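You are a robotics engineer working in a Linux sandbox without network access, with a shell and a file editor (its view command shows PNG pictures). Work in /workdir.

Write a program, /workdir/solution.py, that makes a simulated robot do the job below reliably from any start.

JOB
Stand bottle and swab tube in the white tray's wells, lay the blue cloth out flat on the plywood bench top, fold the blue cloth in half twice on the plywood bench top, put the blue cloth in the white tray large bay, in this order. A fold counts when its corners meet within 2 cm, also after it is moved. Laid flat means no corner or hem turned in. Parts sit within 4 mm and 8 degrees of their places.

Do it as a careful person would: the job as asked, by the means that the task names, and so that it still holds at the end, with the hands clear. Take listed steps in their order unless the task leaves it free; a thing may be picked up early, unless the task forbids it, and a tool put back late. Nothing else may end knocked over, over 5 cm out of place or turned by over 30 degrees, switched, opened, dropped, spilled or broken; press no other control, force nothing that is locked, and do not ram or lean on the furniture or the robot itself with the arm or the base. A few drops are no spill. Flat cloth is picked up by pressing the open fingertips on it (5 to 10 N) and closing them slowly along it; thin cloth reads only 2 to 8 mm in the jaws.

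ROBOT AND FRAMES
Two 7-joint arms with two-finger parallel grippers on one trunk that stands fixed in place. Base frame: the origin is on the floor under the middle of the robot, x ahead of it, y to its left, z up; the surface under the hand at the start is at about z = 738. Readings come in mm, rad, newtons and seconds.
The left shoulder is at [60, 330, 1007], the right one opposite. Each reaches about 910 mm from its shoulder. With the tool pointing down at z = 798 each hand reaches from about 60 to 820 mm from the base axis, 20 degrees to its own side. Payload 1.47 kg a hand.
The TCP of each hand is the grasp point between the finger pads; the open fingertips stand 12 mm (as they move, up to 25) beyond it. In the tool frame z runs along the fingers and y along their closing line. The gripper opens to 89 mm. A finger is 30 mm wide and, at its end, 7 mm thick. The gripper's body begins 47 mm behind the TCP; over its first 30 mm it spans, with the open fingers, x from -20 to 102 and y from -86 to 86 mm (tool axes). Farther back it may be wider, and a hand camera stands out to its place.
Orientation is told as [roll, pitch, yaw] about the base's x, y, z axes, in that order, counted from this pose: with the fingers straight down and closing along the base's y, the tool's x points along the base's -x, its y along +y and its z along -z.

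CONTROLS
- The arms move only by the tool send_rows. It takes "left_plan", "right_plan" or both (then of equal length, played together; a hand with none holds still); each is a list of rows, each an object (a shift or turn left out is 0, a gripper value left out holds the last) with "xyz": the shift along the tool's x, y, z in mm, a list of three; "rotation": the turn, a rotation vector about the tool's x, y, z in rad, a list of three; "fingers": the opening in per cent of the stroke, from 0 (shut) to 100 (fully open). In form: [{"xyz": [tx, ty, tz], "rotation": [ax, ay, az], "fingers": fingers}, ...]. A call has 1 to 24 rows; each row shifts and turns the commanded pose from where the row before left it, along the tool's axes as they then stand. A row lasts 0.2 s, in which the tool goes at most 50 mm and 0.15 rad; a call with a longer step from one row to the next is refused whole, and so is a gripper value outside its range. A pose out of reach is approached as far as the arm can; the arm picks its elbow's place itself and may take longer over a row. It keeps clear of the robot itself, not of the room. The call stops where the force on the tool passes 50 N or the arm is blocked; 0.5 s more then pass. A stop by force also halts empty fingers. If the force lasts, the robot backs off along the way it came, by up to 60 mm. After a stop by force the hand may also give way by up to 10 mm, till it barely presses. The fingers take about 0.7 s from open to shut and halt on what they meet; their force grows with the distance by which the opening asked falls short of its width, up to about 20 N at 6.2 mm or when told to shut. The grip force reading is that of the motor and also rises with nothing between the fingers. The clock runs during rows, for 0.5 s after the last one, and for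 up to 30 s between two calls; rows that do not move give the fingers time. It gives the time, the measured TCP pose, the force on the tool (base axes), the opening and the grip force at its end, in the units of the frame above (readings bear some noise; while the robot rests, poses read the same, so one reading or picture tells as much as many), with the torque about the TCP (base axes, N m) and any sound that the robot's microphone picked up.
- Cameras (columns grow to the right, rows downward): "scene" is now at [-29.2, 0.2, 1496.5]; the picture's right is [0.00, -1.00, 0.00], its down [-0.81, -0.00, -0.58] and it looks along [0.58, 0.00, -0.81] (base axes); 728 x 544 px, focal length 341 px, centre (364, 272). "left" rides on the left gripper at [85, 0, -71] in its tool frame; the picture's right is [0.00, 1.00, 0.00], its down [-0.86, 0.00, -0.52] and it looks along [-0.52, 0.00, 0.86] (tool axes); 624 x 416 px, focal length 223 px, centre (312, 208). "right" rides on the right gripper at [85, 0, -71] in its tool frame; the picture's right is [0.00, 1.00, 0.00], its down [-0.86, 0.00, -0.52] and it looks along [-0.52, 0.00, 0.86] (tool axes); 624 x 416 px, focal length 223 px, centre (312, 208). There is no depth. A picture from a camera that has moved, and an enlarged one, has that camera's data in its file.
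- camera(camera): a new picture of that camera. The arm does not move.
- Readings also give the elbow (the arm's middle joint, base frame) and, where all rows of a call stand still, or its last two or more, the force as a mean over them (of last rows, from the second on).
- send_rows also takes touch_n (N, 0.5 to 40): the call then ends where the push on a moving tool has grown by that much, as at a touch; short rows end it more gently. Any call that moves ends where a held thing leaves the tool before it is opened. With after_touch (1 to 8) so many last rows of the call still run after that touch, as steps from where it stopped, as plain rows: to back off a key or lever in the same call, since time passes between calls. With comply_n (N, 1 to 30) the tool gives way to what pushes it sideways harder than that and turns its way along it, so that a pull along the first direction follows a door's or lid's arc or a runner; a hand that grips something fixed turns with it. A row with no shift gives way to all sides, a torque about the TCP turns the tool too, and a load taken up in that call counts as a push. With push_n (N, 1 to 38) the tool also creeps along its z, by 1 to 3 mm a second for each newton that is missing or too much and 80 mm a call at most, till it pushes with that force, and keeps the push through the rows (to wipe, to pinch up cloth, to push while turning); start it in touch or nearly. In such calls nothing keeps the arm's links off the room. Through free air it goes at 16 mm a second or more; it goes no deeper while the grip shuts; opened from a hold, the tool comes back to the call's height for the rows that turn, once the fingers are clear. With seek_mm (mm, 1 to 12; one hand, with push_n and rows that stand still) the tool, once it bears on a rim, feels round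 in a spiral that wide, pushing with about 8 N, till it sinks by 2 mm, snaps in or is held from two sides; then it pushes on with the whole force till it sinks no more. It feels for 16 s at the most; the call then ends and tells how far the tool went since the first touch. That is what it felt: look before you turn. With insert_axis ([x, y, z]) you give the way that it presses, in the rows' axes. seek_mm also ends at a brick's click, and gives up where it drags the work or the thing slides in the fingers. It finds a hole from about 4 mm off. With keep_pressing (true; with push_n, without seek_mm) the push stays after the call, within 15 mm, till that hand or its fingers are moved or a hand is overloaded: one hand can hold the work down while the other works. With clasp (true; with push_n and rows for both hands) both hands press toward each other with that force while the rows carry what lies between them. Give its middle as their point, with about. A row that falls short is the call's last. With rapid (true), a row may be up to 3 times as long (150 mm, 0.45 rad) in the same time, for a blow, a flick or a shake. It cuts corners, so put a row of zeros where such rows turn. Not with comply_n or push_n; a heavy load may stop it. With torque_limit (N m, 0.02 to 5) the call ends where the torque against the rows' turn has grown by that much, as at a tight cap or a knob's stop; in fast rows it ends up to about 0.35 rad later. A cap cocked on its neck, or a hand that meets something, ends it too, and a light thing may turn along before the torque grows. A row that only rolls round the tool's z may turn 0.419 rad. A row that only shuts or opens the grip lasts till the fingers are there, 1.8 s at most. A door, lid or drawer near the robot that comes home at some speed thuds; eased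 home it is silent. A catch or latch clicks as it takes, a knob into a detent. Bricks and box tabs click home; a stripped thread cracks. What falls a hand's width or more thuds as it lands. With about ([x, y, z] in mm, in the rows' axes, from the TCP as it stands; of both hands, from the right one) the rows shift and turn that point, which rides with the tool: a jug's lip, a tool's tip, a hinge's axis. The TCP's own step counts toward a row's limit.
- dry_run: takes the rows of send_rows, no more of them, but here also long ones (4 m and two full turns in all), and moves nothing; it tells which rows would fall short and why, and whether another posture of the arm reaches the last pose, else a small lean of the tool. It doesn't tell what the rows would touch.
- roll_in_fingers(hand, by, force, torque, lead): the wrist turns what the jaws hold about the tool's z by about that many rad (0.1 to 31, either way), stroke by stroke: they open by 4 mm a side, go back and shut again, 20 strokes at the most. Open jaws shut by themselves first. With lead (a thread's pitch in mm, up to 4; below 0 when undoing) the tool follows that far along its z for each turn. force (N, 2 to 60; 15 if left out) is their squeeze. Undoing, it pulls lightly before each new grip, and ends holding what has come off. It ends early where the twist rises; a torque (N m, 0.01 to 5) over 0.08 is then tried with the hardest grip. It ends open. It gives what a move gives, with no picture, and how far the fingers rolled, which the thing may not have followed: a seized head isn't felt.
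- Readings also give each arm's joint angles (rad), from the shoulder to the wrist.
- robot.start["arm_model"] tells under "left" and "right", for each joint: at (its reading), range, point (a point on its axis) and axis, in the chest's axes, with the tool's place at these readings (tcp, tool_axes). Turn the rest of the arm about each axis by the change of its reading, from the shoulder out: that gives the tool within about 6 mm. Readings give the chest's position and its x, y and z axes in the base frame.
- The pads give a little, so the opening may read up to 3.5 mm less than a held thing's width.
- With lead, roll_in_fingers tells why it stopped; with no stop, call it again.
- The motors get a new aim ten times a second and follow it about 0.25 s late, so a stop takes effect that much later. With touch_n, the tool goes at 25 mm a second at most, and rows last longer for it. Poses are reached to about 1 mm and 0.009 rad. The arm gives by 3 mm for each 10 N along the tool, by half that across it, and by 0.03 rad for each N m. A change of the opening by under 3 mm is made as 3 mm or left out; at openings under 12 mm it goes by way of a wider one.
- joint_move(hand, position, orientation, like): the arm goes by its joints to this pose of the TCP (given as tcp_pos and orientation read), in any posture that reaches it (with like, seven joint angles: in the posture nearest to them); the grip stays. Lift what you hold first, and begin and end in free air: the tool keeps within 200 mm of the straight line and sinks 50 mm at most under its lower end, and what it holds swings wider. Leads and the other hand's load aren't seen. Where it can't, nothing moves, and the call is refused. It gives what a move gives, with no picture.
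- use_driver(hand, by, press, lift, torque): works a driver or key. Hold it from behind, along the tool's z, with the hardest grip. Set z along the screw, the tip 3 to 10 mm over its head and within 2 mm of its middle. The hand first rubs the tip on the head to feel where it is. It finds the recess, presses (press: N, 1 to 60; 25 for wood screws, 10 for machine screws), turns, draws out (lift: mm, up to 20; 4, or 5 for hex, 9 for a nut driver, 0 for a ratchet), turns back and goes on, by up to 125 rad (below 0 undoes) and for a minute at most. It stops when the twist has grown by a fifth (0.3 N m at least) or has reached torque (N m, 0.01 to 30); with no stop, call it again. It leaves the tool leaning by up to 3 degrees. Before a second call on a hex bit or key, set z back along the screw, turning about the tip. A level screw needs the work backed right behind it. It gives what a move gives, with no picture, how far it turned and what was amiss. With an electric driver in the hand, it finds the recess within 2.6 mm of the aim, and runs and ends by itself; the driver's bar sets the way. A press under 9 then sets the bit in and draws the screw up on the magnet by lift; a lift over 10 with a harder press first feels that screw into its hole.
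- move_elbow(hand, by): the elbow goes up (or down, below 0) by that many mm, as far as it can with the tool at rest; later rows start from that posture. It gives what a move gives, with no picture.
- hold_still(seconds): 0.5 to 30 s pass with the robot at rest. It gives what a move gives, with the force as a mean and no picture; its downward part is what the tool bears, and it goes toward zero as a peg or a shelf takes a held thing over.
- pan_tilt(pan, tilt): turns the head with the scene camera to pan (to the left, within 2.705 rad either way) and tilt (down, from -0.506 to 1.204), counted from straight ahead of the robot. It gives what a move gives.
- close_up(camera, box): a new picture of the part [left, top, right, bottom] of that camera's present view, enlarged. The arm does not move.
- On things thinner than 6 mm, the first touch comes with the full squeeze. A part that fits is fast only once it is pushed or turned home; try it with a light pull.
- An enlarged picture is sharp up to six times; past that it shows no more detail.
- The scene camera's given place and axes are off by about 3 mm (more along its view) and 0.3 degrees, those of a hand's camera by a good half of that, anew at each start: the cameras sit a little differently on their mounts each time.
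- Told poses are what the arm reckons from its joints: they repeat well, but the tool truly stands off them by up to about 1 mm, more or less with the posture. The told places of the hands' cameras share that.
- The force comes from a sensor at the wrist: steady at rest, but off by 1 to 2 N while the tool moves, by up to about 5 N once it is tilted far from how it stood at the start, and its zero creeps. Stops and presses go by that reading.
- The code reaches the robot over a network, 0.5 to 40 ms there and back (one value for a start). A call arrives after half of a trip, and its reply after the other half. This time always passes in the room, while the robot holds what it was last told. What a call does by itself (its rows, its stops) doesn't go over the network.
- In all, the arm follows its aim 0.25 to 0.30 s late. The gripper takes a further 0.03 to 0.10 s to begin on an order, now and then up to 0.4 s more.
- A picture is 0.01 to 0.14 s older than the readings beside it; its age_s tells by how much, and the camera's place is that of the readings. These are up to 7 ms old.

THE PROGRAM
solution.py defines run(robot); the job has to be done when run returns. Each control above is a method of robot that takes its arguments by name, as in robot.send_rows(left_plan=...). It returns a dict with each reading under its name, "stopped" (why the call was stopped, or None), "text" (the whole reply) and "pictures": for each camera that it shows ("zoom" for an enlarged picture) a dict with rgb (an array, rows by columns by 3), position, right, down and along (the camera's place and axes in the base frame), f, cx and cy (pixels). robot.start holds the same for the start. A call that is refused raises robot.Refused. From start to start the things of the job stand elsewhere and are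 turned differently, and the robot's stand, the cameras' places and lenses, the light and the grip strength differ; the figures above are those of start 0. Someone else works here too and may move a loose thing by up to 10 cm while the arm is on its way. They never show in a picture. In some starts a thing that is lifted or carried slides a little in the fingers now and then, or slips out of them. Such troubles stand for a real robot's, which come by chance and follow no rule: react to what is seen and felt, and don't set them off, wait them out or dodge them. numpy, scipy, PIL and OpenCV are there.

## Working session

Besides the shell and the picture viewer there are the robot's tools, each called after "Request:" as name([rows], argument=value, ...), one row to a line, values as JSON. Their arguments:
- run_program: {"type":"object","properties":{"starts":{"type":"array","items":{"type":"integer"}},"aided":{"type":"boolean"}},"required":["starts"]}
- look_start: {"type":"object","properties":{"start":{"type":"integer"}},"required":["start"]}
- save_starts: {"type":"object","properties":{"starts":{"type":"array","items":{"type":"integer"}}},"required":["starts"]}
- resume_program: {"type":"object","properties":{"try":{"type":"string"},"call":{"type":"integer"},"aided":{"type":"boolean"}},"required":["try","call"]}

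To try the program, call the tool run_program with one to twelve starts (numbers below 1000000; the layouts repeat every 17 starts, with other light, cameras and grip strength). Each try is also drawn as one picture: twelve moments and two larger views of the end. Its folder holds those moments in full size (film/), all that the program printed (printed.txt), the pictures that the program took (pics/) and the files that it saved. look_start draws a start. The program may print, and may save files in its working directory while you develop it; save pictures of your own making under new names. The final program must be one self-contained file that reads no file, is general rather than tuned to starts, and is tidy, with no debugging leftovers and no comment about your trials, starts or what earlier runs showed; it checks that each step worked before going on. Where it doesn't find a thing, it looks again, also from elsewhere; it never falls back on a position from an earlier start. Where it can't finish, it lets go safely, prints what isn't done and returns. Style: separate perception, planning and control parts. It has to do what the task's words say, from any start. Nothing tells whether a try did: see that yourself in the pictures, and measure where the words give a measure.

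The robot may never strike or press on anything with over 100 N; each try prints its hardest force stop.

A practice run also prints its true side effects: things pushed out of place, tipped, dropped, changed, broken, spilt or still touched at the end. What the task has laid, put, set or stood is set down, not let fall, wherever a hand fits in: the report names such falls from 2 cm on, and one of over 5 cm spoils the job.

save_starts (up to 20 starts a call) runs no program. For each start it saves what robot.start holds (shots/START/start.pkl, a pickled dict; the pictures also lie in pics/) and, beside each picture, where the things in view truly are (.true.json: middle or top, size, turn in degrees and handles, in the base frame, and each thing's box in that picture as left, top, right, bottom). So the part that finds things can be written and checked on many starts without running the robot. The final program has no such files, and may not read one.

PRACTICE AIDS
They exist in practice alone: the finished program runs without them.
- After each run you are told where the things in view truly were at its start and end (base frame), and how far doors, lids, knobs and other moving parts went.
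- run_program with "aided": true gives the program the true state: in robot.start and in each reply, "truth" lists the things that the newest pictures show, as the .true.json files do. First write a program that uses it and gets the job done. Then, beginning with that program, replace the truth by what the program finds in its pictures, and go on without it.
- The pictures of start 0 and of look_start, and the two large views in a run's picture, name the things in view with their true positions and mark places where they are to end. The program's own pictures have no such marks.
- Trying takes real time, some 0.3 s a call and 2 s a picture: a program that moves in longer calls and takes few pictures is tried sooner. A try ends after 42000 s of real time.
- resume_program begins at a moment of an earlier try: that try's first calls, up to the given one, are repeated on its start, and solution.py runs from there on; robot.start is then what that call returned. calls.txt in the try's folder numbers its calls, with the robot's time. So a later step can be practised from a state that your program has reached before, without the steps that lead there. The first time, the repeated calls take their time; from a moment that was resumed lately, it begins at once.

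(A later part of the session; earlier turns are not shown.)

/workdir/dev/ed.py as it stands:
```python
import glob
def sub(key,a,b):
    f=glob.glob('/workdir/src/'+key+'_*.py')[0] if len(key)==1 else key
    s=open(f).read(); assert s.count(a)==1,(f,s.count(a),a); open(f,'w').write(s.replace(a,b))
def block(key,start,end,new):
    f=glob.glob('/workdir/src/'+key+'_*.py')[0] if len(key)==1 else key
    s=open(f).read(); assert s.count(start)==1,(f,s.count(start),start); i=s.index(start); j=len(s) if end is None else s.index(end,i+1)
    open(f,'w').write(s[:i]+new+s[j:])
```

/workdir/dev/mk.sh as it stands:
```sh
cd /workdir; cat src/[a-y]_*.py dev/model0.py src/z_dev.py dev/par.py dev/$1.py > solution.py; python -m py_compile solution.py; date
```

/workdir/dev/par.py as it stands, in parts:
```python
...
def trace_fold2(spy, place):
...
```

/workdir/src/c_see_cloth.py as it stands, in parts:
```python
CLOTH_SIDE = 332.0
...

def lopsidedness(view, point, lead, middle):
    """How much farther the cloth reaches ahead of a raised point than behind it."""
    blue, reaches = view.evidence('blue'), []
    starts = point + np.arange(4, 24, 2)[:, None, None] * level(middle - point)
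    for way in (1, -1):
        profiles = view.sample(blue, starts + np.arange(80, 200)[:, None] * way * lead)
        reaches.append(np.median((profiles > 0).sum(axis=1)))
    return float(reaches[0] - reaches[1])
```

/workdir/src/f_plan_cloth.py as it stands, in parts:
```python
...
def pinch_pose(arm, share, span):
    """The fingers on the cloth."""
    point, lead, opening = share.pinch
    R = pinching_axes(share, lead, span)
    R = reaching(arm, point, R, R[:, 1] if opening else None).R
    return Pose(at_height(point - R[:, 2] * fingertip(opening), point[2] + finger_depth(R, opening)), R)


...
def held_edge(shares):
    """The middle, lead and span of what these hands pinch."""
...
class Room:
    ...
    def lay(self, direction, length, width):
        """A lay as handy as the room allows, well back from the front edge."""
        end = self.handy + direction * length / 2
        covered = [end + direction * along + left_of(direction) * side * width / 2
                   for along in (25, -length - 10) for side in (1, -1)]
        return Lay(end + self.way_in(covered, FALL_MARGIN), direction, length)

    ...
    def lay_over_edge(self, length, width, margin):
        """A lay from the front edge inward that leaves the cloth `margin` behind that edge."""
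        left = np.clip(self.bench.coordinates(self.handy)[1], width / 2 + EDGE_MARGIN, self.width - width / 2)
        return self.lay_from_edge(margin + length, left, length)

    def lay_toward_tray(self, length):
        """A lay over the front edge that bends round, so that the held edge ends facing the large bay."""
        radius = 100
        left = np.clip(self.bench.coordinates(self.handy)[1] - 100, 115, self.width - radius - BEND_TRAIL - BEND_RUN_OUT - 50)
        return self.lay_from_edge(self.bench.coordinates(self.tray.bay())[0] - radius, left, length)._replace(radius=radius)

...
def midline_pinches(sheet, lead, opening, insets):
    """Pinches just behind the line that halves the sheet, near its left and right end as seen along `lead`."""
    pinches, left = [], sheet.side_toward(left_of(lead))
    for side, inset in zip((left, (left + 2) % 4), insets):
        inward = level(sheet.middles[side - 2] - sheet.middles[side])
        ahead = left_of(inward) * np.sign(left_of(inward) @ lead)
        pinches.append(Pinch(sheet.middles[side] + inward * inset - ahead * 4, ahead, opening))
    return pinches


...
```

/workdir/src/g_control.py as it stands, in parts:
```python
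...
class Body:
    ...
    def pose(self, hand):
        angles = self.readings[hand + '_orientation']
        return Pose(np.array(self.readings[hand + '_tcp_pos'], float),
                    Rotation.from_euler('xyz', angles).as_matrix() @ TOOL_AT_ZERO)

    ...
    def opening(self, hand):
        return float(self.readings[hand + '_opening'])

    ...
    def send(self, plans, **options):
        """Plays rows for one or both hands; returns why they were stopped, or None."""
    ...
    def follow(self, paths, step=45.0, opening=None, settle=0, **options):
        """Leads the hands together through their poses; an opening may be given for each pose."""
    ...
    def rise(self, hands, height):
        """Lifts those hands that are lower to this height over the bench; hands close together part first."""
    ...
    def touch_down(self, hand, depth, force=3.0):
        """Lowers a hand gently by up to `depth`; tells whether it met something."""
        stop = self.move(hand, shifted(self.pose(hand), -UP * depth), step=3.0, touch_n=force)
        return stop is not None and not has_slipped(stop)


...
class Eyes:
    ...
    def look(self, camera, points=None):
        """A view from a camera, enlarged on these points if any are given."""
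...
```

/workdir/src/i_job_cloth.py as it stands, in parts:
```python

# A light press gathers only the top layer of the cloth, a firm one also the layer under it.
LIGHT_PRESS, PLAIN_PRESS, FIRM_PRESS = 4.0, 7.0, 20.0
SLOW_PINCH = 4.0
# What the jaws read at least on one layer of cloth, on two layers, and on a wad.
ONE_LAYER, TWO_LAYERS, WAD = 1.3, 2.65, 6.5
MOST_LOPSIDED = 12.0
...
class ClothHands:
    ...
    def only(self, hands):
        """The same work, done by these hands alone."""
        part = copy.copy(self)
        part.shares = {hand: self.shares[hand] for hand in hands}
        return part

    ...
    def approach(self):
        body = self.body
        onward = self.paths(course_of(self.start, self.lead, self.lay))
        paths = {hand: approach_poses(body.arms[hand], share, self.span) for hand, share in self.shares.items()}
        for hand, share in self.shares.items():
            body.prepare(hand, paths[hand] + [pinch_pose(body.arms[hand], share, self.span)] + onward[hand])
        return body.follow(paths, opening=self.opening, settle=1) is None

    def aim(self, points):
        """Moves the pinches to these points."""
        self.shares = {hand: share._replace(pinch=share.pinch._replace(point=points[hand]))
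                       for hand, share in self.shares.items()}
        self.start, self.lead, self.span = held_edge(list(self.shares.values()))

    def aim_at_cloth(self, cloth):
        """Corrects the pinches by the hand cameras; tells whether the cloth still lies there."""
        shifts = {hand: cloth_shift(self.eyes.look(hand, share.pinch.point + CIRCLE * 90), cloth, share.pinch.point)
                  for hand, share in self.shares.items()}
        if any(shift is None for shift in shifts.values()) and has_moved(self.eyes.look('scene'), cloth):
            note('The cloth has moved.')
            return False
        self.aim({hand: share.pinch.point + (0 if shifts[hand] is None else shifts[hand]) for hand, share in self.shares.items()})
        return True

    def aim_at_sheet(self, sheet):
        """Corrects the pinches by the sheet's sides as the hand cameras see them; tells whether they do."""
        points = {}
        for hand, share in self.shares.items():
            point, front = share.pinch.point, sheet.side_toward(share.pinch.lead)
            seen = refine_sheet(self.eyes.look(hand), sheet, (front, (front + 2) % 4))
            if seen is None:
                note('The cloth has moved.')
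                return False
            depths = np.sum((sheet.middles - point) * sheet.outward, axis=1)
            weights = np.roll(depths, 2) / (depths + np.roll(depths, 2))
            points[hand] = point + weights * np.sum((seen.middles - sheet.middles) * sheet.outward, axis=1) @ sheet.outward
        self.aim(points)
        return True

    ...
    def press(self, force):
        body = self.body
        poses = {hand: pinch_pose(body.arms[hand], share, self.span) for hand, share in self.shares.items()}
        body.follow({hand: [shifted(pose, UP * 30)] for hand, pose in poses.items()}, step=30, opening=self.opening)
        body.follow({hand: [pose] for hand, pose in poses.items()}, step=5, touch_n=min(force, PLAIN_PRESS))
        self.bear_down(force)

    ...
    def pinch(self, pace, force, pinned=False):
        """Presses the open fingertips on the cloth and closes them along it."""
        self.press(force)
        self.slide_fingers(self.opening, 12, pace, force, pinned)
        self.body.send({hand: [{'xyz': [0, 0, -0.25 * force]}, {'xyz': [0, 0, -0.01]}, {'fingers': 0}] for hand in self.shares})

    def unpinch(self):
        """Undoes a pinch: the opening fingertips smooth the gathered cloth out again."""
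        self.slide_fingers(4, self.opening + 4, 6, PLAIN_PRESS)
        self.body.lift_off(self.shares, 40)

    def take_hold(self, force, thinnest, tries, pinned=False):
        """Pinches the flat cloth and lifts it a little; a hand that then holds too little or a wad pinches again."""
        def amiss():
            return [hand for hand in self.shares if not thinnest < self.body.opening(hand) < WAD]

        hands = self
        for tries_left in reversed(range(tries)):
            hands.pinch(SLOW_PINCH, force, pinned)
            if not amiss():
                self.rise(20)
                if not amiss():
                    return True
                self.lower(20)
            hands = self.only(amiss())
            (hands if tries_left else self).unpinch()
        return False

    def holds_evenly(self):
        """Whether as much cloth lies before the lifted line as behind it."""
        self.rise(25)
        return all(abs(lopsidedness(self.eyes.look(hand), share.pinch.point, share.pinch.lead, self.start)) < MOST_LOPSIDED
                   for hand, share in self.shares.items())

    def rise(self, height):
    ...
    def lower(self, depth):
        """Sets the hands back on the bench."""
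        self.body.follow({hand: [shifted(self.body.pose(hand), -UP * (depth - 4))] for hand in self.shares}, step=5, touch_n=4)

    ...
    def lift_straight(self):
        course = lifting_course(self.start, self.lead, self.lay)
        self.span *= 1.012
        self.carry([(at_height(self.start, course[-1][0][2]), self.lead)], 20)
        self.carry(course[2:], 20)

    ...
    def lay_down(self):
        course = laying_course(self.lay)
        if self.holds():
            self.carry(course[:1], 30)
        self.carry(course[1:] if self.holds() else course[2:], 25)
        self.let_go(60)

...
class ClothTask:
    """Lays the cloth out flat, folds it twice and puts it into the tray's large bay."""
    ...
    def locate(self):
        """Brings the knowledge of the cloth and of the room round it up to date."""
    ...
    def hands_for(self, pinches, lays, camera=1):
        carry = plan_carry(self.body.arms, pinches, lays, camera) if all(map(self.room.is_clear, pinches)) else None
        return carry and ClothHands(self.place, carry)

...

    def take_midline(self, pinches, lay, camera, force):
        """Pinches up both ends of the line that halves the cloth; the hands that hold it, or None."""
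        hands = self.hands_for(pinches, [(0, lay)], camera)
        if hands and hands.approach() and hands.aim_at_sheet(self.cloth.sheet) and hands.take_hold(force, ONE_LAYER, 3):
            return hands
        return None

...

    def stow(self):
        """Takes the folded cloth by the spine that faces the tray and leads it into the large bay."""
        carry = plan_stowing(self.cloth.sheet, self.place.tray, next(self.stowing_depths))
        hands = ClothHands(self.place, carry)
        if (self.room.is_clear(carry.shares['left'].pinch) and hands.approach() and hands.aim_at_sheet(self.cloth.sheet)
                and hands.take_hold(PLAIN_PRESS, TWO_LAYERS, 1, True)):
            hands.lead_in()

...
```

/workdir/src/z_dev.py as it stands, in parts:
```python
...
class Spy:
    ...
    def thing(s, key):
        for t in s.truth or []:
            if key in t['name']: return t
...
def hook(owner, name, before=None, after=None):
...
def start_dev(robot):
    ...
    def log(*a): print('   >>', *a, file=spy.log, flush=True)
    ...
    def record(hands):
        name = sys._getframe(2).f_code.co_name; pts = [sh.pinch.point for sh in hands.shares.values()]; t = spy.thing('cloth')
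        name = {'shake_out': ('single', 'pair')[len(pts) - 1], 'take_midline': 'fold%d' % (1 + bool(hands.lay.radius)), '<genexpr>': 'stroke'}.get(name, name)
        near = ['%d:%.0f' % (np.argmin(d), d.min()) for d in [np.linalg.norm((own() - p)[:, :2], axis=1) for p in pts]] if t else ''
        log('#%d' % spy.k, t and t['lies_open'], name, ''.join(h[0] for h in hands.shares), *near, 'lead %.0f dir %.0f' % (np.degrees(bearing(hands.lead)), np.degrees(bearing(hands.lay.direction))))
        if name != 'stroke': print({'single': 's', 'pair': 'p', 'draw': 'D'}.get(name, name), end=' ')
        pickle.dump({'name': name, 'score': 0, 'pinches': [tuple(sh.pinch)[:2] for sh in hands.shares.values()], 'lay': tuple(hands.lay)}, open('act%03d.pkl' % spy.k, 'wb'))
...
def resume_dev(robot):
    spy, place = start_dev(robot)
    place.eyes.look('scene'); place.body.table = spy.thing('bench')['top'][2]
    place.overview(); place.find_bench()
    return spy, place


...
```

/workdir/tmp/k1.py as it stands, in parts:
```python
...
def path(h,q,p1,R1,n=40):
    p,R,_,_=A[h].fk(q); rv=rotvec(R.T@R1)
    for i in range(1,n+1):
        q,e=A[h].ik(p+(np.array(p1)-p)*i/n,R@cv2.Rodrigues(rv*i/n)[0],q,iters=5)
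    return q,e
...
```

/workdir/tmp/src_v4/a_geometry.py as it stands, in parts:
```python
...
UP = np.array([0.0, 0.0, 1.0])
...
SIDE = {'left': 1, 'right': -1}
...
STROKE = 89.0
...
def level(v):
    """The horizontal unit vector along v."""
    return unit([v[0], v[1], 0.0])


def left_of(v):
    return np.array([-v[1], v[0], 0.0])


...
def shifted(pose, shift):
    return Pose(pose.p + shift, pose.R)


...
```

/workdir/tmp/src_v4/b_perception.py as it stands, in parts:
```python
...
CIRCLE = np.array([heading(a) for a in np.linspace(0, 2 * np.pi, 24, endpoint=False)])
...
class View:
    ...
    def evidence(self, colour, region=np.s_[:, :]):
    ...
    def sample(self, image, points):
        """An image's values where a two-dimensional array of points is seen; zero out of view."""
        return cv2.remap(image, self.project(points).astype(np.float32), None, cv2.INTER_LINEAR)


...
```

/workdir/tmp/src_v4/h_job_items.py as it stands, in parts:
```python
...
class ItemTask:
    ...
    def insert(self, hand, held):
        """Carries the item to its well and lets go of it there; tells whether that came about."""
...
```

```bash
cd /workdir && cat src/a_geometry.py; sed -n 1,110p src/b_perception.py
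```

```text
"""Stands a bottle and a swab tube in a tray's wells, then spreads, folds and stows a cloth.

Parts: geometry, perception, planning, control, and the job that strings them together.
Lengths are in mm, angles in rad, places in the robot's base frame.
"""
import copy
import itertools
from collections import namedtuple

import cv2
import numpy as np
from scipy.ndimage import gaussian_filter1d, maximum_filter1d
from scipy.optimize import minimize
from scipy.spatial.transform import Rotation

# ======================================================================================
# Geometry
# ======================================================================================

UP = np.array([0.0, 0.0, 1.0])
AHEAD = np.array([1.0, 0.0, 0.0])
SIDE = {'left': 1, 'right': -1}
TOOL_AT_ZERO = np.diag([-1.0, 1.0, -1.0])
STROKE = 89.0
FINGER_HALF_WIDTH = 15.0

Pose = namedtuple('Pose', 'p R')


class Failure(Exception):
    """A step that cannot be done."""


class Slip(Exception):
    """A carried thing has left its hold."""


def norm(v):
    return float(np.linalg.norm(v))


def unit(v):
    return np.asarray(v, float) / max(norm(v), 1e-9)


def level(v):
    """The horizontal unit vector along v."""
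    return unit([v[0], v[1], 0.0])


def left_of(v):
    return np.array([-v[1], v[0], 0.0])


def heading(angle):
    return np.array([np.cos(angle), np.sin(angle), 0.0])


def bearing(v):
    return float(np.arctan2(v[1], v[0]))


def wrap(angle):
    return (angle + np.pi) % (2 * np.pi) - np.pi


def at_height(p, z):
    return np.array([p[0], p[1], z], float)


def apart(a, b):
    """The horizontal distance between two points."""
    return float(np.hypot(a[0] - b[0], a[1] - b[1]))


def turn(vector):
    return cv2.Rodrigues(np.asarray(vector, float))[0]


def turn_vector(R):
    return Rotation.from_matrix(R).as_rotvec()


def tool_axes(along, camera_side):
    """Tool axes with the fingers pointing `along` and the camera toward `camera_side`."""
    z = unit(along)
    x = unit(camera_side - z * (camera_side @ z))
    return np.column_stack([x, np.cross(z, x), z])


def shifted(pose, shift):
    return Pose(pose.p + shift, pose.R)


def between(a, b, count):
    """`count` evenly spaced poses from after a up to b."""
    vector = turn_vector(a.R.T @ b.R)
    return [Pose(a.p + (b.p - a.p) * s, a.R @ turn(vector * s)) for s in np.arange(1, count + 1) / count]


def steps_between(a, b, step, angle):
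    return max(1, int(np.ceil(max(norm(b.p - a.p) / step, norm(turn_vector(a.R.T @ b.R)) / angle))))


def fingertip(opening):
    """How far the fingertips stand beyond the TCP at an opening."""
    return float(np.interp(opening, [0, 20, 40, 62, 89], [25.3, 26.0, 24.7, 21.2, 12.8]))


def finger_depth(R, opening):
    """How far the lowest edge of the fingers lies under the TCP."""
    return -R[2, 2] * fingertip(opening) + FINGER_HALF_WIDTH * abs(R[2, 0])


# ======================================================================================
# Perception
# ======================================================================================

# What the things look like, at their nominal size. An item is a stack of bands
# (from, to, radius at both ends, colour), foot first.
Kind = namedtuple('Kind', 'name colour length radius bands well_side well_radius side_grip top_grip')
BOTTLE = Kind('bottle', 'orange', 119.0, 18.2,
              ((0, 29, 18, 18, 'orange'), (29, 73, 18.2, 18.2, 'white'), (73, 83, 18, 18, 'orange'),
               (83, 93, 18, 10.5, 'orange'), (93, 119, 10, 10, 'white')), 1, 21.8, 70.0, 84.0)
TUBE = Kind('swab tube', 'green', 80.0, 12.5,
            ((0, 24.5, 12, 12, 'green'), (24.5, 63.5, 12.5, 12.5, 'white'), (63.5, 67.5, 12, 12, 'green'),
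             (67.5, 80, 12.9, 12.9, 'white')), -1, 17.0, 53.0, 63.0)
TRAY_LENGTH, TRAY_WIDTH, TRAY_HEIGHT, TRAY_FLOOR = 300.0, 222.0, 29.0, 4.0
WELL_AHEAD, WELL_ASIDE, WELL_TOP, WELL_WALL, BAY_BEHIND = 110.0, 51.0, 24.0, 2.8, 37.0
NOMINAL_TABLE = 738.0

Item = namedtuple('Item', 'foot axis scale score')
CIRCLE = np.array([heading(a) for a in np.linspace(0, 2 * np.pi, 24, endpoint=False)])


class Tray(namedtuple('Tray', 'centre ahead scale')):
    """The tray; `ahead` points from its large bay toward its wells."""

    def place(self, ahead, aside):
        return self.centre + self.scale * (ahead * self.ahead + aside * left_of(self.ahead))

    def well(self, kind):
        return self.place(WELL_AHEAD, WELL_ASIDE * kind.well_side)

    def bay(self):
        return self.place(-BAY_BEHIND, 0)

    def outline(self):
        return np.array([self.place(a * (TRAY_LENGTH / 2 - 12) + 12 * c[0], b * (TRAY_WIDTH / 2 - 12) + 12 * c[1])
                         for a, b in itertools.product((-1, 1), repeat=2) for c in CIRCLE[::2]])

    def distance(self, p):
        """How far a point lies outside the tray, seen from above; below zero inside."""
        d = np.asarray(p) - self.centre
        out = np.abs([d @ self.ahead, d @ left_of(self.ahead)]) - self.scale * np.array([TRAY_LENGTH, TRAY_WIDTH]) / 2
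        return norm(np.maximum(out, 0)) + min(out.max(), 0)


class Bench(namedtuple('Bench', 'corner ahead')):
    """The plywood top, by its front right corner and the direction away from its front edge."""

    def place(self, ahead, left):
        return self.corner + ahead * self.ahead + left * left_of(self.ahead)

    def coordinates(self, p):
        d = np.asarray(p) - self.corner
        return d @ self.ahead, d @ left_of(self.ahead)


def ramp(value, width):
    return np.clip(value / width, -1, 1)


class View:
    """A picture with its camera, and how much each pixel speaks for (+1) or against (-1) a colour."""

    def __init__(self, picture, correction=(0, 0, 0)):
        self.position = np.array(picture['position'], float) + correction
        self.axes = np.array([picture['right'], picture['down'], picture['along']], float)
        self.focal = float(picture['f'])
        self.centre = np.array([picture['cx'], picture['cy']]) - 0.5
        self.rgb = cv2.GaussianBlur(np.asarray(picture['rgb'], np.float32), (0, 0), 0.8)
        self.size = np.array(self.rgb.shape[1::-1])
        log = np.log(self.rgb + 8)
        self.red, self.blue = log[..., 0] - log[..., 1], log[..., 2] - log[..., 1]
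        self.light = log.max(axis=2)
        self.hidden = np.zeros(self.light.shape, bool)
        self.sample_wood(np.s_[:, :])

    def hide_gripper(self, tool):
        """Leaves the hand's own black fingers and white body out of all evidence."""
        body, fingers = np.zeros((2,) + self.light.shape, np.uint8)
        def box(front, half, ends):
            return self.project(tool.p + np.array(list(itertools.product((-20, front), (-half, half), ends))) @ tool.R.T)
        paint(body, box(24, 90, (-90, -44)), 1)
        paint(fingers, box(19, 90, (-50, 30)), 1)
        black = (self.light < self.wood[2] - 0.55) & (np.abs(self.red - 0.1) < 0.27) & (self.blue < 0.12)
        self.hidden = cv2.dilate(body | (fingers & black), disc(3)) > 0
        self.sample_wood(np.s_[:, :])

    def sample_wood(self, region):
        """Takes the plywood's colour in a region as the reference for all other colours."""
        red, blue, light = self.red[region], self.blue[region], self.light[region]
        warm = (red - blue > 0.25) & (red > -0.05) & (light > np.log(70)) & ~self.hidden[region]
        if warm.sum() > 0.05 * warm.size > 0:
            self.wood = [float(np.median(channel[warm])) for channel in (red, blue, light)]
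        elif not hasattr(self, 'wood'):
            self.wood = [0.2, -0.4, 5.0]

    def evidence(self, colour, region=np.s_[:, :]):
        red, blue, light = self.red[region], self.blue[region], self.light[region]
        wood_red, wood_blue, wood_light = self.wood
        if colour == 'blue':
            value = np.minimum(ramp(blue - red - 0.2, 0.15), ramp(blue - 0.08, 0.08))
        elif colour == 'orange':
            value = ramp(red - wood_red + 0.35 * np.maximum(wood_blue - blue, 0) - 0.17, 0.08)
        elif colour == 'green':
            in_the_open = np.minimum(ramp(wood_red - red - 0.36, 0.12), ramp(-0.05 - blue, 0.08))
            lit_by_wood = np.minimum(ramp(wood_red - red - 0.2, 0.08), ramp(wood_blue + 0.08 - blue, 0.08))
            value = np.maximum(in_the_open, lit_by_wood)
        elif colour == 'white':
            warmth = wood_red - wood_blue
            value = np.minimum.reduce([ramp(0.68 * warmth - (red - blue), 0.12 * warmth), ramp(red + 0.16, 0.06),
```

```bash
cd /workdir && python dev/view.py 3 600 runs/058_start2/snap007_scene_t.pkl runs/058_start2/snap009_scene_t.pkl runs/058_start2/snap010_scene_t.pkl; sed -n 8,60p runs/058_start2/log.txt | cut -c1-170
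```

```text
   >> #5 0.5 run r 1:207 lead 93 dir 94
6 send_rows t=514.4 wall 2.6 {'right_plan': 17} 
       right [498.7, 10.2, 852.3] F [0.0, -0.2, -0.1] o 48.1 0.1 q [0.4, 0.4, 0.3, 1.8, -0.2, 0.9, 0.7]
7 close_up scene snap 6 wall 0.6
8 send_rows t=516.2 wall 1.1 {'right_plan': 2} 
       right [500.4, 9.1, 797.9] F [0.2, 0.0, -0.3] o 48.1 0.0 q [0.4, 0.5, 0.3, 1.9, -0.2, 0.8, 0.7]
9 send_rows t=518.2 wall 2.8 {'right_plan': 7, 'touch_n': 7} 
       right [500.7, 9.7, 767.5] F [0.3, -0.1, 0.0] o 48.1 0.1 q [0.4, 0.6, 0.3, 1.9, -0.2, 0.7, 0.7]
10 send_rows t=519.2 wall 3.2 {'right_plan': 2, 'push_n': 7} 
       right [501.5, 10.3, 766.3] F [-2.0, -1.0, 8.6] o 48.8 1.3 q [0.4, 0.6, 0.3, 1.9, -0.2, 0.7, 0.8]
11 send_rows t=522.9 wall 14.7 {'right_plan': 11, 'push_n': 7} 
       right [502.6, 11.0, 768.6] F [0.3, 0.3, 6.6] o 10.8 0.9 q [0.4, 0.6, 0.3, 1.9, -0.2, 0.7, 0.8]
12 send_rows t=525.7 wall 13.6 {'right_plan': 3} 
       right [501.7, 10.8, 768.7] F [-0.2, 0.3, 4.5] o 2.3 25.0 q [0.4, 0.6, 0.3, 1.9, -0.2, 0.7, 0.8]
13 close_up scene snap 7 wall 0.6
14 send_rows t=526.9 wall 6.1 {'right_plan': 3} 
       right [508.1, 10.5, 772.0] F [1.1, -0.1, 5.5] o 2.3 24.8 q [0.3, 0.7, 0.3, 1.6, -0.1, 1.1, 0.6]
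15 close_up scene snap 8 wall 0.7
16 send_rows t=528.5 wall 6.5 {'right_plan': 5} 
       right [545.7, 11.4, 778.1] F [0.1, -0.2, -0.2] o 2.3 24.3 q [0.4, 0.8, 0.3, 1.4, -0.1, 1.2, 0.6]
17 close_up scene snap 9 wall 0.6
18 send_rows t=530.2 wall 6.6 {'right_plan': 5} 
       right [585.7, 15.3, 798.5] F [-0.2, -0.1, -0.3] o 2.3 25.2 q [0.4, 1.0, 0.3, 1.1, -0.1, 1.3, 0.6]
19 close_up scene snap 10 wall 0.7
20 send_rows t=531.8 wall 6.2 {'right_plan': 5} 
       right [610.6, 16.4, 829.4] F [0.2, -0.1, -0.4] o 2.3 24.5 q [0.4, 0.8, 0.3, 1.3, -0.2, 1.1, 0.6]
21 close_up scene snap 11 wall 0.6
22 send_rows t=533.4 wall 7.8 {'right_plan': 6} 
       right [633.5, 18.6, 786.0] F [0.6, -0.5, 0.0] o 2.3 24.5 q [0.5, 1.3, 0.2, 0.5, -0.1, 1.6, 0.5]
       ! right hand out of reach, approached as far as the arm can: row 5 (row 5: the arm is stretched; short by 4.0 mm and 0.017 rad)
23 close_up scene snap 12 wall 0.7
```

View /workdir/tmp/a.png

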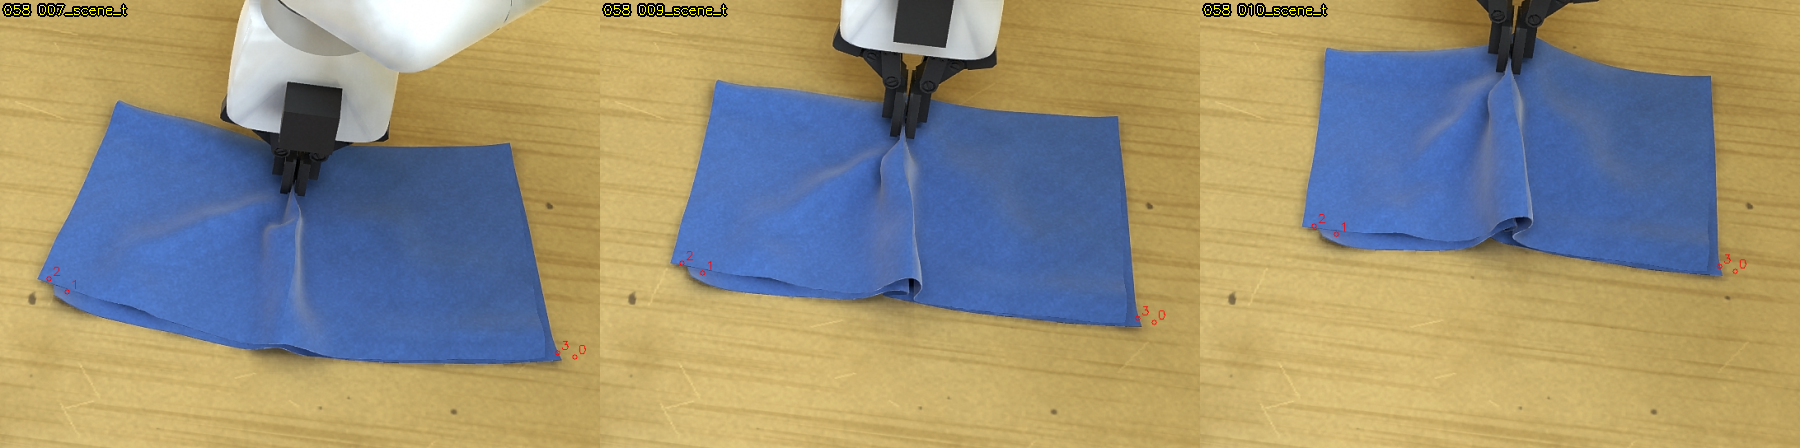

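```bash
cd /workdir && cp -r src tmp/src_v5 && cat > tmp/e.py <<'EOF'
import sys; sys.path.insert(0,'dev')
from ed import *
block('c','def lopsidedness(',None,'''def lopsidedness(view, point, lead, middle):
    """How much farther the cloth reaches ahead of a raised point than behind it."""
    blue, reaches, steps = view.evidence('blue'), [], np.arange(80, 200)
    starts = point + np.arange(4, 24, 2)[:, None, None] * level(middle - point)
    for way in (1, -1):
        profiles = view.sample(blue, starts + steps[:, None] * way * lead)
        reaches.append(np.median(np.where(gaussian_filter1d(profiles, 1.5) > 0, steps, steps[0]).max(axis=1)))
    return float(reaches[0] - reaches[1])
''')
sub('f','inward * inset - ahead * 4','inward * inset - ahead * 1.5')
sub('i','''    def holds_evenly(self):
        """Whether as much cloth lies before the lifted line as behind it."""
        self.rise(25)
        return all(abs(lopsidedness(self.eyes.look(hand), share.pinch.point, share.pinch.lead, self.start)) < MOST_LOPSIDED
                   for hand, share in self.shares.items())
''','''    def take_both_layers(self):
        """Takes hold of a doubled cloth.

        At the open edge a pinch gets the top layer alone. So the other hand first draws the spine
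        away, which makes both layers buckle up there in a ridge.
        """
        at_spine, at_edge = sorted(self.shares, key=lambda hand: self.shares[hand].side)
        spine, edge, shift = self.only([at_spine]), self.only([at_edge]), -left_of(self.lead) * RIDGE_DRAW
        self.rise(-40)
        if not spine.take_hold(ONE_LAYER, 3, RIDGE_LIFT):
            return False
        self.body.follow({hand: [shifted(self.body.pose(hand), shift)] for hand in self.shares}, step=10, settle=1)
        self.shift(dict.fromkeys(self.shares, shift))
        self.shift({at_edge: self.lead * np.clip(self.lopsidedness(at_edge) / 2, -15, 15)})
        edge = self.only([at_edge])
        edge.opening = RIDGE_OPENING
        if edge.take_hold(TWO_LAYERS, 2, 20):
            spine.rise(20 - RIDGE_LIFT)
            return True
        spine.lower(RIDGE_LIFT)
        spine.unpinch()
        return False

    def lopsidedness(self, hand):
        point, lead, _ = self.shares[hand].pinch
        return lopsidedness(self.eyes.look(hand), point, lead, self.start)

    def holds_evenly(self):
        """Whether as much cloth lies before the lifted line as behind it."""
        self.rise(25)
        return all(abs(self.lopsidedness(hand)) < MOST_LOPSIDED for hand in self.shares)
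''')
block('i','    def aim(self, points):','    def aim_at_cloth','''    def shift(self, shifts):
        """Moves the pinches of these hands."""
        self.shares = {hand: share._replace(pinch=share.pinch._replace(point=share.pinch.point + shifts.get(hand, 0)))
                       for hand, share in self.shares.items()}
        self.start, self.lead, self.span = held_edge(list(self.shares.values()))

''')
sub('i',"        self.aim({hand: share.pinch.point + (0 if shifts[hand] is None else shifts[hand]) for hand, share in self.shares.items()})\n",
"        self.shift({hand: shift for hand, shift in shifts.items() if shift is not None})\n")
sub('i',"        points = {}\n","        shifts = {}\n")
sub('i',"points[hand] = point + weights *","shifts[hand] = weights *")
sub('i',"        self.aim(points)\n","        self.shift(shifts)\n")
sub('i',"def take_hold(self, force, thinnest, tries, pinned=False):","def take_hold(self, thinnest, tries, height, pinned=False):")
sub('i',"hands.pinch(SLOW_PINCH, force, pinned)","hands.pinch(SLOW_PINCH, PLAIN_PRESS, pinned)")
sub('i',"                self.rise(20)\n","                self.rise(height)\n")
sub('i',"                self.lower(20)\n","                self.lower(height)\n")
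sub('i','''# A light press gathers only the top layer of the cloth, a firm one also the layer under it.
LIGHT_PRESS, PLAIN_PRESS, FIRM_PRESS = 4.0, 7.0, 20.0
''','''LIGHT_PRESS, PLAIN_PRESS = 4.0, 7.0
RIDGE_DRAW, RIDGE_LIFT, RIDGE_OPENING = 25.0, 8.0, 40.0
''')
sub('i',"touch_n=min(force, PLAIN_PRESS))","touch_n=force)")
block('i','    def take_midline(','    def stow(','''    def hands_over(self, pinches, lay, camera):
        """Hands that stand ready over these pinches on the flat cloth, or None."""
        hands = self.hands_for(pinches, [(0, lay)], camera)
        return hands if hands and hands.approach() and hands.aim_at_sheet(self.cloth.sheet) else None

    def fold_across(self):
        """Lifts the flat cloth by its middle line and lays it down doubled, with the spine away from the robot."""
        pinches = midline_pinches(self.cloth.sheet, self.place.bench.ahead, 44, (22, 22))
        hands = self.hands_over(pinches, self.room.lay_over_edge(CLOTH_SIDE / 2 - 22, CLOTH_SIDE, 80), 1)
        if not (hands and hands.take_hold(ONE_LAYER, 3, 20)):
            return
        if hands.holds_evenly():
            hands.lift_straight()
            hands.lay_down()
        else:
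            hands.lower(43)
            hands.unpinch()

    def fold_again(self):
        """Does the same with the doubled cloth; the new spine comes to face the tray."""
        pinches = midline_pinches(self.cloth.sheet, left_of(self.place.bench.ahead), 48, (22, 20))
        hands = self.hands_over(pinches, self.room.lay_toward_tray(CLOTH_SIDE / 2 - 26), -1)
        if hands and hands.take_both_layers():
            hands.lift_straight()
            hands.lay_down()

''')
sub('i',"hands.take_hold(PLAIN_PRESS, TWO_LAYERS, 1, True)","hands.take_hold(TWO_LAYERS, 1, 20, True)")
sub('z',"'take_midline':","'hands_over':")
EOF
python tmp/e.py && cat > dev/x22.py <<'EOF'
def run(robot):
    spy, place = resume_dev(robot); task = ClothTask(place); ahead = place.bench.ahead
    spy.layer = np.array([0.0, 0.01, 1.02, 1.03])
    trace_fold2(spy, place)
    def show(*a):
        spy.tag = '_s'; place.eyes.look('scene', task.cloth.middle + ahead * 10 + CIRCLE * 170); spy.tag = ''
    hook(ClothHands, 'pinch', show, show); hook(ClothHands, 'lift_straight', show)
    task.locate(); task.fold_again(); task.locate()
    print(*[l[6:] for l in open('log.txt') if '>> reach' in l or '>> offsets' in l or '>> course' in l or '>> state' in l])
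EOF
sh dev/mk.sh x22
```

```text
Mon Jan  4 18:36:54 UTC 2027
```

Request:
resume_program(try="035_start2", call=271, aided=true)

```text
start 2: the program ran to its end; ended at 572 s after 47 calls; force stops 0; side effects: none; picture: runs/059_start2/film.png
truly, at the start (base frame, mm): orange cleaner bottle middle [427.0, -161.0, 760.0], turned -85.0 degrees; green swab tube middle [424.0, -218.0, 754.0], turned -91.0 degrees; blue cloth middle [579.0, -156.0, 762.0], its own corners [[704.0, -212.0, 742.0], [654.0, -131.0, 742.0], [504.0, -99.0, 742.0], [529.0, -219.0, 753.0]], 28% lying open; plywood bench top top [659.0, 296.0, 742.0], turned -86.0 degrees; white tray large bay top [421.0, 378.0, 745.0], turned -86.0 degrees; white cleaning tray middle [457.0, 381.0, 756.0], turned -86.0 degrees
truly, at the end (base frame, mm): orange cleaner bottle middle [561.0, 439.0, 804.0], turned -54.0 degrees; green swab tube middle [569.0, 336.0, 785.0], turned -62.0 degrees; blue cloth middle [429.0, 100.0, 744.0], its own corners [[356.0, 9.0, 748.0], [358.0, 12.0, 742.0], [350.0, 29.0, 742.0], [351.0, 26.0, 744.0]], 27% lying open; plywood bench top top [659.0, 296.0, 742.0], turned -86.0 degrees; white tray large bay top [421.0, 378.0, 745.0], turned -86.0 degrees; white cleaning tray middle [457.0, 380.0, 756.0], turned -86.0 degrees
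50 fold2 o 4.0 e-2 o 3.2 27 G2=22 state A 0.50 [339.8 163.1 329.6 165.6] [10.8 15.4] [[375.0, -178.0, 746.0], [350.0, 152.0, 750.0], [359.0, 167.0, 746.0], [376.0, -170.0, 745.0]]
 reach before top [-167.  171.] bottom [-175.  156.] [48.1, 48.1]
 reach pinch top [-164.  166.] bottom [-171.  152.] [48.1, 4.0]
 reach before top [-156.  154.] bottom [-164.  139.] [48.1, 4.0]
 reach pinch top [-129.  131.] bottom [-152.  131.] [4.0, 4.0]
 state A 0.26 [178.1 173.  170.3 162.1] [ 8.  11.2] [[356.0, 9.0, 748.0], [358.0, 12.0, 742.0], [350.0, 29.0, 742.0], [351.0, 26.0, 744.0]]
 offsets (18 -7 0) (20 -5 6) (3 -1 2)
```

```bash
cd /workdir && python dev/view.py 3 600 runs/059_start2/snap*_s.pkl $(ls runs/059_start2/snap*scene.pkl | tail -1); grep -v "^ *[0-9]* c" runs/059_start2/log.txt | cut -c1-110 | sed -n 5,70p
```

```text
       left [372.3, 2.1, 852.6] F [-0.7, 0.2, -0.1] o 48.1 0.1 q [-0.4, 0.2, 1.3, 2.4, -0.6, 0.7, 1.4]
       right [505.5, 9.5, 855.0] F [0.0, -0.1, -0.1] o 48.1 0.1 q [0.4, 0.6, 0.2, 1.5, 0.0, 1.2, 0.6]
9 send_rows t=516.2 wall 0.7 {'left_plan': 3, 'right_plan': 3} 
       left [372.4, 1.9, 812.6] F [-0.4, 0.2, 0.0] o 48.1 0.0 q [-0.2, 0.3, 1.1, 2.4, -0.9, 0.6, 1.6]
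       right [505.3, 9.8, 814.5] F [0.0, -0.1, -0.3] o 48.1 0.1 q [0.4, 0.6, 0.2, 1.6, 0.0, 1.1, 0.6]
   >> reach before top [-167.  171.] bottom [-175.  156.] [48.1, 48.1]
12 send_rows t=517.0 wall 0.5 {'right_plan': 1} 
       right [509.5, 3.2, 801.5] F [0.4, -0.1, -0.4] o 48.1 0.0 q [0.4, 0.7, 0.2, 1.6, 0.0, 1.1, 0.5]
13 send_rows t=519.0 wall 2.6 {'right_plan': 7, 'touch_n': 7.0} 
       right [508.1, 2.4, 769.8] F [0.0, -0.1, 0.0] o 48.1 0.1 q [0.4, 0.7, 0.2, 1.6, 0.0, 1.1, 0.5]
14 send_rows t=519.9 wall 2.4 {'right_plan': 2, 'push_n': 7.0} 
       right [508.4, 3.1, 768.7] F [-0.5, -1.3, 7.8] o 48.8 1.7 q [0.4, 0.7, 0.2, 1.6, 0.0, 1.1, 0.5]
15 send_rows t=522.9 wall 9.3 {'right_plan': 11, 'push_n': 7.0} 
       right [508.8, 5.2, 771.1] F [-0.4, 1.5, 6.9] o 11.5 1.3 q [0.4, 0.7, 0.2, 1.6, 0.0, 1.1, 0.5]
16 send_rows t=529.0 wall 16.9 {'right_plan': 3} 
       right [509.3, 4.3, 770.8] F [-0.5, 0.1, 6.1] o 4.0 5.5 q [0.4, 0.7, 0.2, 1.6, 0.0, 1.1, 0.5]
   >> reach pinch top [-164.  166.] bottom [-171.  152.] [48.1, 4.0]
19 send_rows t=530.0 wall 4.8 {'right_plan': 2} 
       right [507.9, 2.6, 775.6] F [0.2, -0.2, -0.3] o 4.0 5.3 q [0.4, 0.7, 0.2, 1.6, 0.0, 1.1, 0.5]
   >> say o 4.0
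20 send_rows t=531.4 wall 5.7 {'left_plan': 4, 'right_plan': 4} 
       left [396.9, 3.5, 812.8] F [-0.6, 0.1, -0.1] o 48.1 0.1 q [-0.2, 0.4, 1.0, 2.3, -0.9, 0.6, 1.6]
       right [532.9, 3.5, 775.0] F [-0.2, -0.3, -0.1] o 4.0 5.3 q [0.4, 0.8, 0.2, 1.5, -0.0, 1.1, 0.5]
   >> say e-2
   >> reach before top [-156.  154.] bottom [-164.  139.] [48.1, 4.0]
24 send_rows t=532.9 wall 5.5 {'left_plan': 1} 
       left [401.6, -3.5, 800.7] F [-0.2, 0.3, 0.1] o 40.0 0.1 q [-0.1, 0.4, 1.0, 2.3, -1.0, 0.7, 1.6]
25 send_rows t=534.8 wall 8.0 {'left_plan': 7, 'touch_n': 7.0} 
       left [401.6, -3.1, 770.4] F [-0.3, 0.5, 1.4] o 40.0 0.2 q [-0.1, 0.5, 0.9, 2.3, -1.1, 0.6, 1.7]
26 send_rows t=535.8 wall 4.7 {'left_plan': 2, 'push_n': 7.0} 
       left [402.6, -3.8, 770.3] F [-1.9, 1.4, 6.6] o 40.3 1.0 q [-0.0, 0.5, 0.9, 2.3, -1.1, 0.6, 1.7]
27 send_rows t=539.6 wall 16.4 {'left_plan': 9, 'push_n': 7.0} 
       left [403.2, -4.6, 771.5] F [-0.6, 0.4, 7.9] o 11.2 2.5 q [-0.1, 0.5, 0.9, 2.3, -1.1, 0.6, 1.7]
28 send_rows t=545.7 wall 30.9 {'left_plan': 3} 
       left [402.3, -4.1, 771.7] F [0.0, -0.8, 4.5] o 4.0 9.2 q [-0.1, 0.5, 0.9, 2.3, -1.1, 0.6, 1.7]
   >> reach pinch top [-129.  131.] bottom [-152.  131.] [4.0, 4.0]
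31 send_rows t=546.7 wall 4.9 {'left_plan': 2} 
       left [401.5, -2.6, 789.0] F [-0.2, 0.2, -0.1] o 3.2 7.9 q [-0.1, 0.4, 0.9, 2.3, -1.0, 0.6, 1.6]
   >> say o 3.2
32 send_rows t=547.7 wall 3.4 {'right_plan': 2} 
       right [532.5, 3.1, 787.7] F [-0.3, -0.4, -0.3] o 4.0 5.9 q [0.4, 0.8, 0.2, 1.5, -0.0, 1.2, 0.5]
   >> layers [ 2.  1. -0.  3.]
34 send_rows t=550.1 wall 10.9 {'left_plan': 9, 'right_plan': 9} 
       left [400.7, -4.1, 950.5] F [-0.6, 0.0, 0.0] o 3.2 8.0 q [-0.4, -0.2, 1.2, 2.2, -0.1, 0.8, 0.9]
       right [534.3, 4.4, 949.9] F [-0.1, -0.4, -0.6] o 4.0 5.2 q [0.4, 0.6, 0.2, 1.2, 0.0, 1.5, 0.6]
35 send_rows t=554.9 wall 21.8 {'left_plan': 21, 'right_plan': 21} 
       left [244.8, -75.2, 949.1] F [-0.3, -0.2, -0.1] o 3.2 7.8 q [0.4, -0.2, 0.6, 2.3, 0.5, 0.9, -0.8]
       right [253.1, -208.9, 947.7] F [0.1, 0.1, -0.2] o 4.0 4.8 q [0.1, -0.8, 0.2, 2.7, 0.4, 1.4, 1.6]
36 send_rows t=555.7 wall 3.8 {'left_plan': 1, 'right_plan': 1} 
       left [244.1, -74.7, 931.4] F [-0.2, -0.3, 0.1] o 3.2 8.1 q [0.4, -0.1, 0.6, 2.3, 0.5, 0.9, -0.8]
       right [255.0, -209.1, 931.2] F [0.2, 0.5, -0.4] o 4.0 5.6 q [0.1, -0.7, 0.2, 2.8, 0.4, 1.3, 1.6]
37 send_rows t=561.8 wall 32.6 {'left_plan': 24, 'right_plan': 24} 
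       left [386.6, 51.7, 801.3] F [-0.3, 0.2, 0.1] o 3.2 8.3 q [0.9, 0.1, -0.2, 2.6, -0.5, 0.3, 1.1]
       right [517.8, 42.6, 800.8] F [0.1, -0.3, -0.1] o 4.0 5.0 q [0.4, 0.8, 0.4, 1.4, -0.1, 1.2, 0.8]
38 send_rows t=563.6 wall 10.3 {'left_plan': 6, 'right_plan': 6} 
       left [367.6, 156.8, 781.4] F [-0.2, -0.2, 0.9] o 3.6 8.5 q [0.8, -0.0, -0.3, 2.8, -0.7, 0.2, 1.2]
       right [502.6, 159.4, 780.7] F [0.2, -0.1, 0.4] o 4.0 5.5 q [0.4, 1.0, 0.5, 1.2, -0.0, 1.1, 0.6]
39 send_rows t=566.4 wall 5.9 {'left_plan': 7, 'right_plan': 7} 
       left [365.0, 187.3, 871.5] F [-0.3, 0.1, -0.1] o 59.6 0.1 q [0.9, -0.5, -0.4, 2.8, -0.6, 0.6, 1.0]
       right [499.8, 188.0, 868.4] F [0.0, -0.6, 0.0] o 59.9 0.1 q [0.4, 0.9, 0.5, 1.2, 0.1, 1.1, 0.6]
40 send_rows t=567.7 wall 0.8 {'left_plan': 3, 'right_plan': 3} 
       left [365.3, 297.6, 911.2] F [-0.6, 0.2, 0.2] o 59.6 0.0 q [0.6, -0.8, -0.5, 2.9, -0.6, 0.8, 0.7]
       right [499.9, 77.8, 909.4] F [0.0, -0.2, 0.0] o 59.9 0.2 q [0.1, 0.6, 0.6, 1.6, 0.2, 1.1, 0.4]
41 send_rows t=569.1 wall 0.8 {'left_plan': 4, 'right_plan': 4} 
       left [365.3, 296.3, 1012.7] F [-0.3, 0.4, 0.0] o 59.6 0.2 q [0.7, -0.9, -0.4, 2.6, -0.5, 1.2, 0.6]
       right [498.0, 77.4, 1011.2] F [0.0, -0.5, -0.2] o 59.9 0.0 q [0.1, 0.5, 0.7, 1.4, 0.2, 1.3, 0.5]
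```

View /workdir/tmp/a.png

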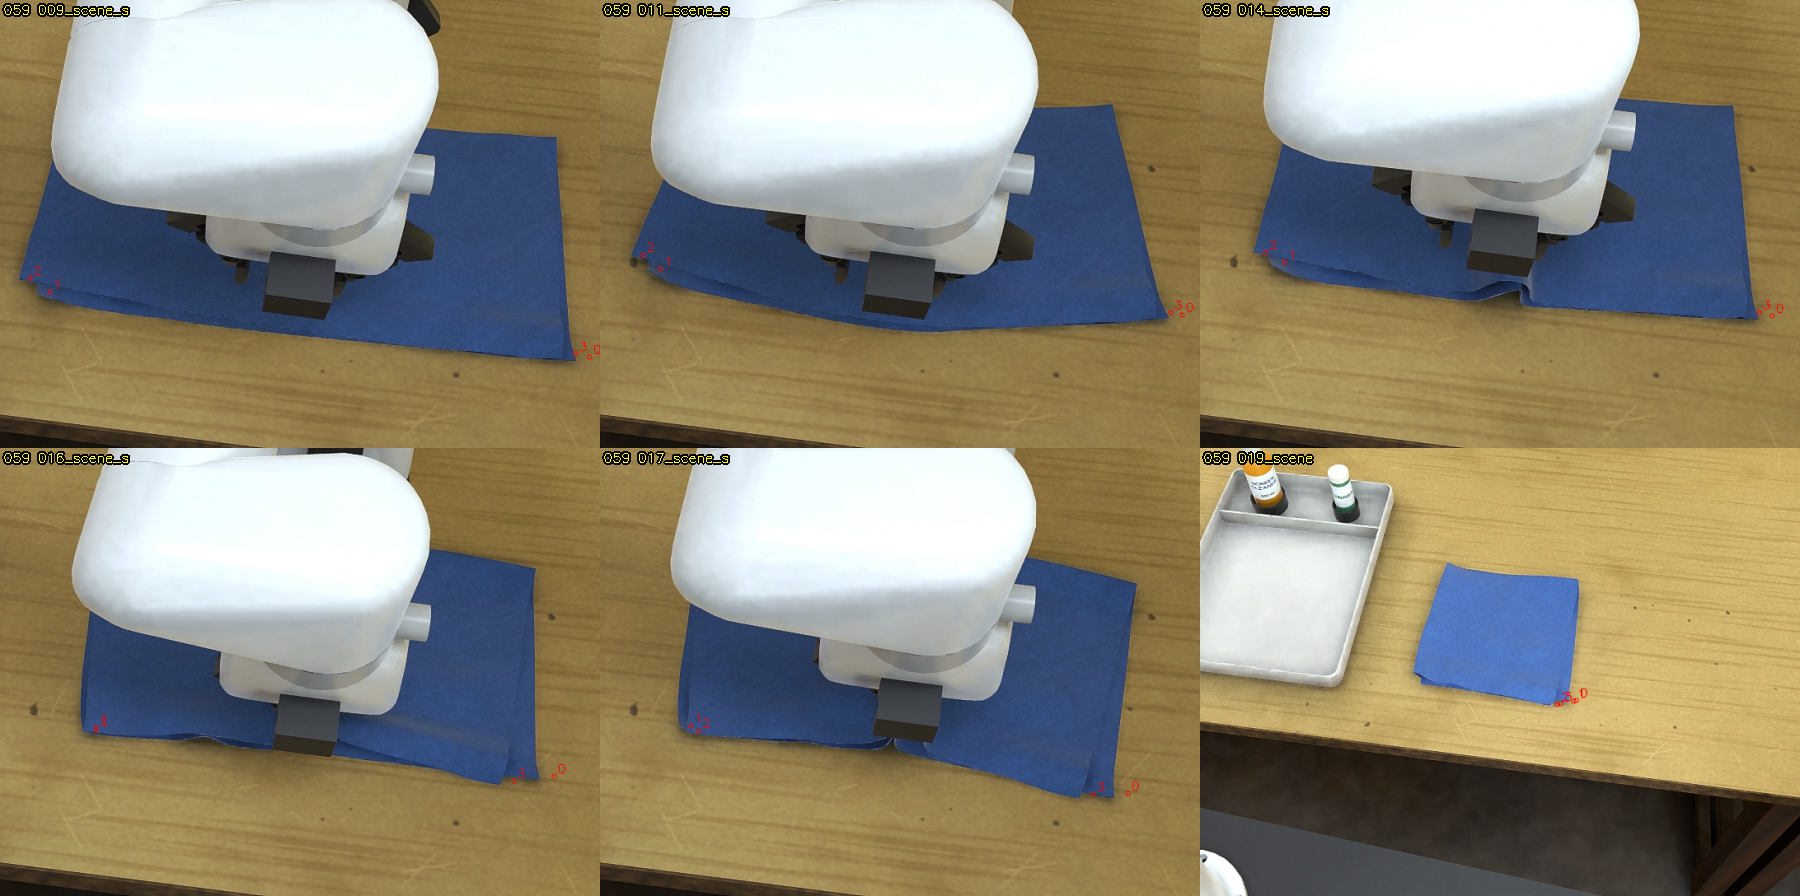

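```bash
cd /workdir && cat > tmp/e.py <<'EOF'
import sys; sys.path.insert(0,'dev')
from ed import *
block('i','        edge = self.only([at_edge])\n        edge.opening','        spine.lower(RIDGE_LIFT)','''        edge = self.only([at_edge])
        edge.grasp_ridge()
        edge.rise(RIDGE_LIFT)
        self.rise(12)
        if self.body.opening(at_edge) > TWO_LAYERS or 1:
            return True
''')
sub('i','''    def unpinch(self):''','''    def grasp_ridge(self):
        """Closes the fingers on a standing ridge, just clear of the cloth beside it, so that no layer slides."""
        body = self.body
        poses = {hand: pinch_pose(body.arms[hand], share, self.span) for hand, share in self.shares.items()}
        body.follow({hand: [shifted(pose, UP * 40), shifted(pose, UP * RIDGE_CLEAR)] for hand, pose in poses.items()},
                    step=15, opening=RIDGE_OPENING, settle=1)
        body.send({hand: [{'fingers': 100 * opening / STROKE} for opening in np.linspace(RIDGE_OPENING, 0, 7)[1:]] for hand in self.shares})

    def unpinch(self):''')
sub('i',"RIDGE_DRAW, RIDGE_LIFT, RIDGE_OPENING = 25.0, 8.0, 40.0","RIDGE_DRAW, RIDGE_LIFT, RIDGE_OPENING, RIDGE_CLEAR = 33.0, 8.0, 54.0, 4.0")
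EOF
python tmp/e.py && cat > dev/par.py <<'EOF'
FOLDING_ATTEMPTS = 2
SPREADING_MOVES = 12
def trace_fold2(spy, place):
    def own(): return np.array(spy.thing('cloth')['own_corners'])
    def reach(tag, hands):
        if not hands.lay.radius or not spy.thing('cloth'): return
        spy.tag = '_t'; place.eyes.look(min(SIDE, key=lambda h: place.body.pose(h).p[0])); spy.tag = ''
        d = (own() - hands.start) @ hands.lead; top = spy.layer > 0.5
        log('reach', tag, 'top', np.sort(d[top]).round(), 'bottom', np.sort(d[~top]).round(), [place.body.opening(h) for h in SIDE])
    hook(ClothHands, 'take_hold', lambda h, *a: reach('before', h)); hook(ClothHands, 'pinch', None, lambda r, h, *a: reach('pinch', h))
    hook(ClothHands, 'unpinch', None, lambda r, h: reach('unpinch', h))
    hook(ClothHands, 'grasp_ridge', lambda h: reach('ridge', h), lambda r, h: reach('grasped', h))
    hook(ClothHands, 'take_both_layers', None, lambda r, h: print('O', *[place.body.opening(k) for k in h.shares], end=' '))
EOF
sh dev/mk.sh x22
```

```text
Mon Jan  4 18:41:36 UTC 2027
```

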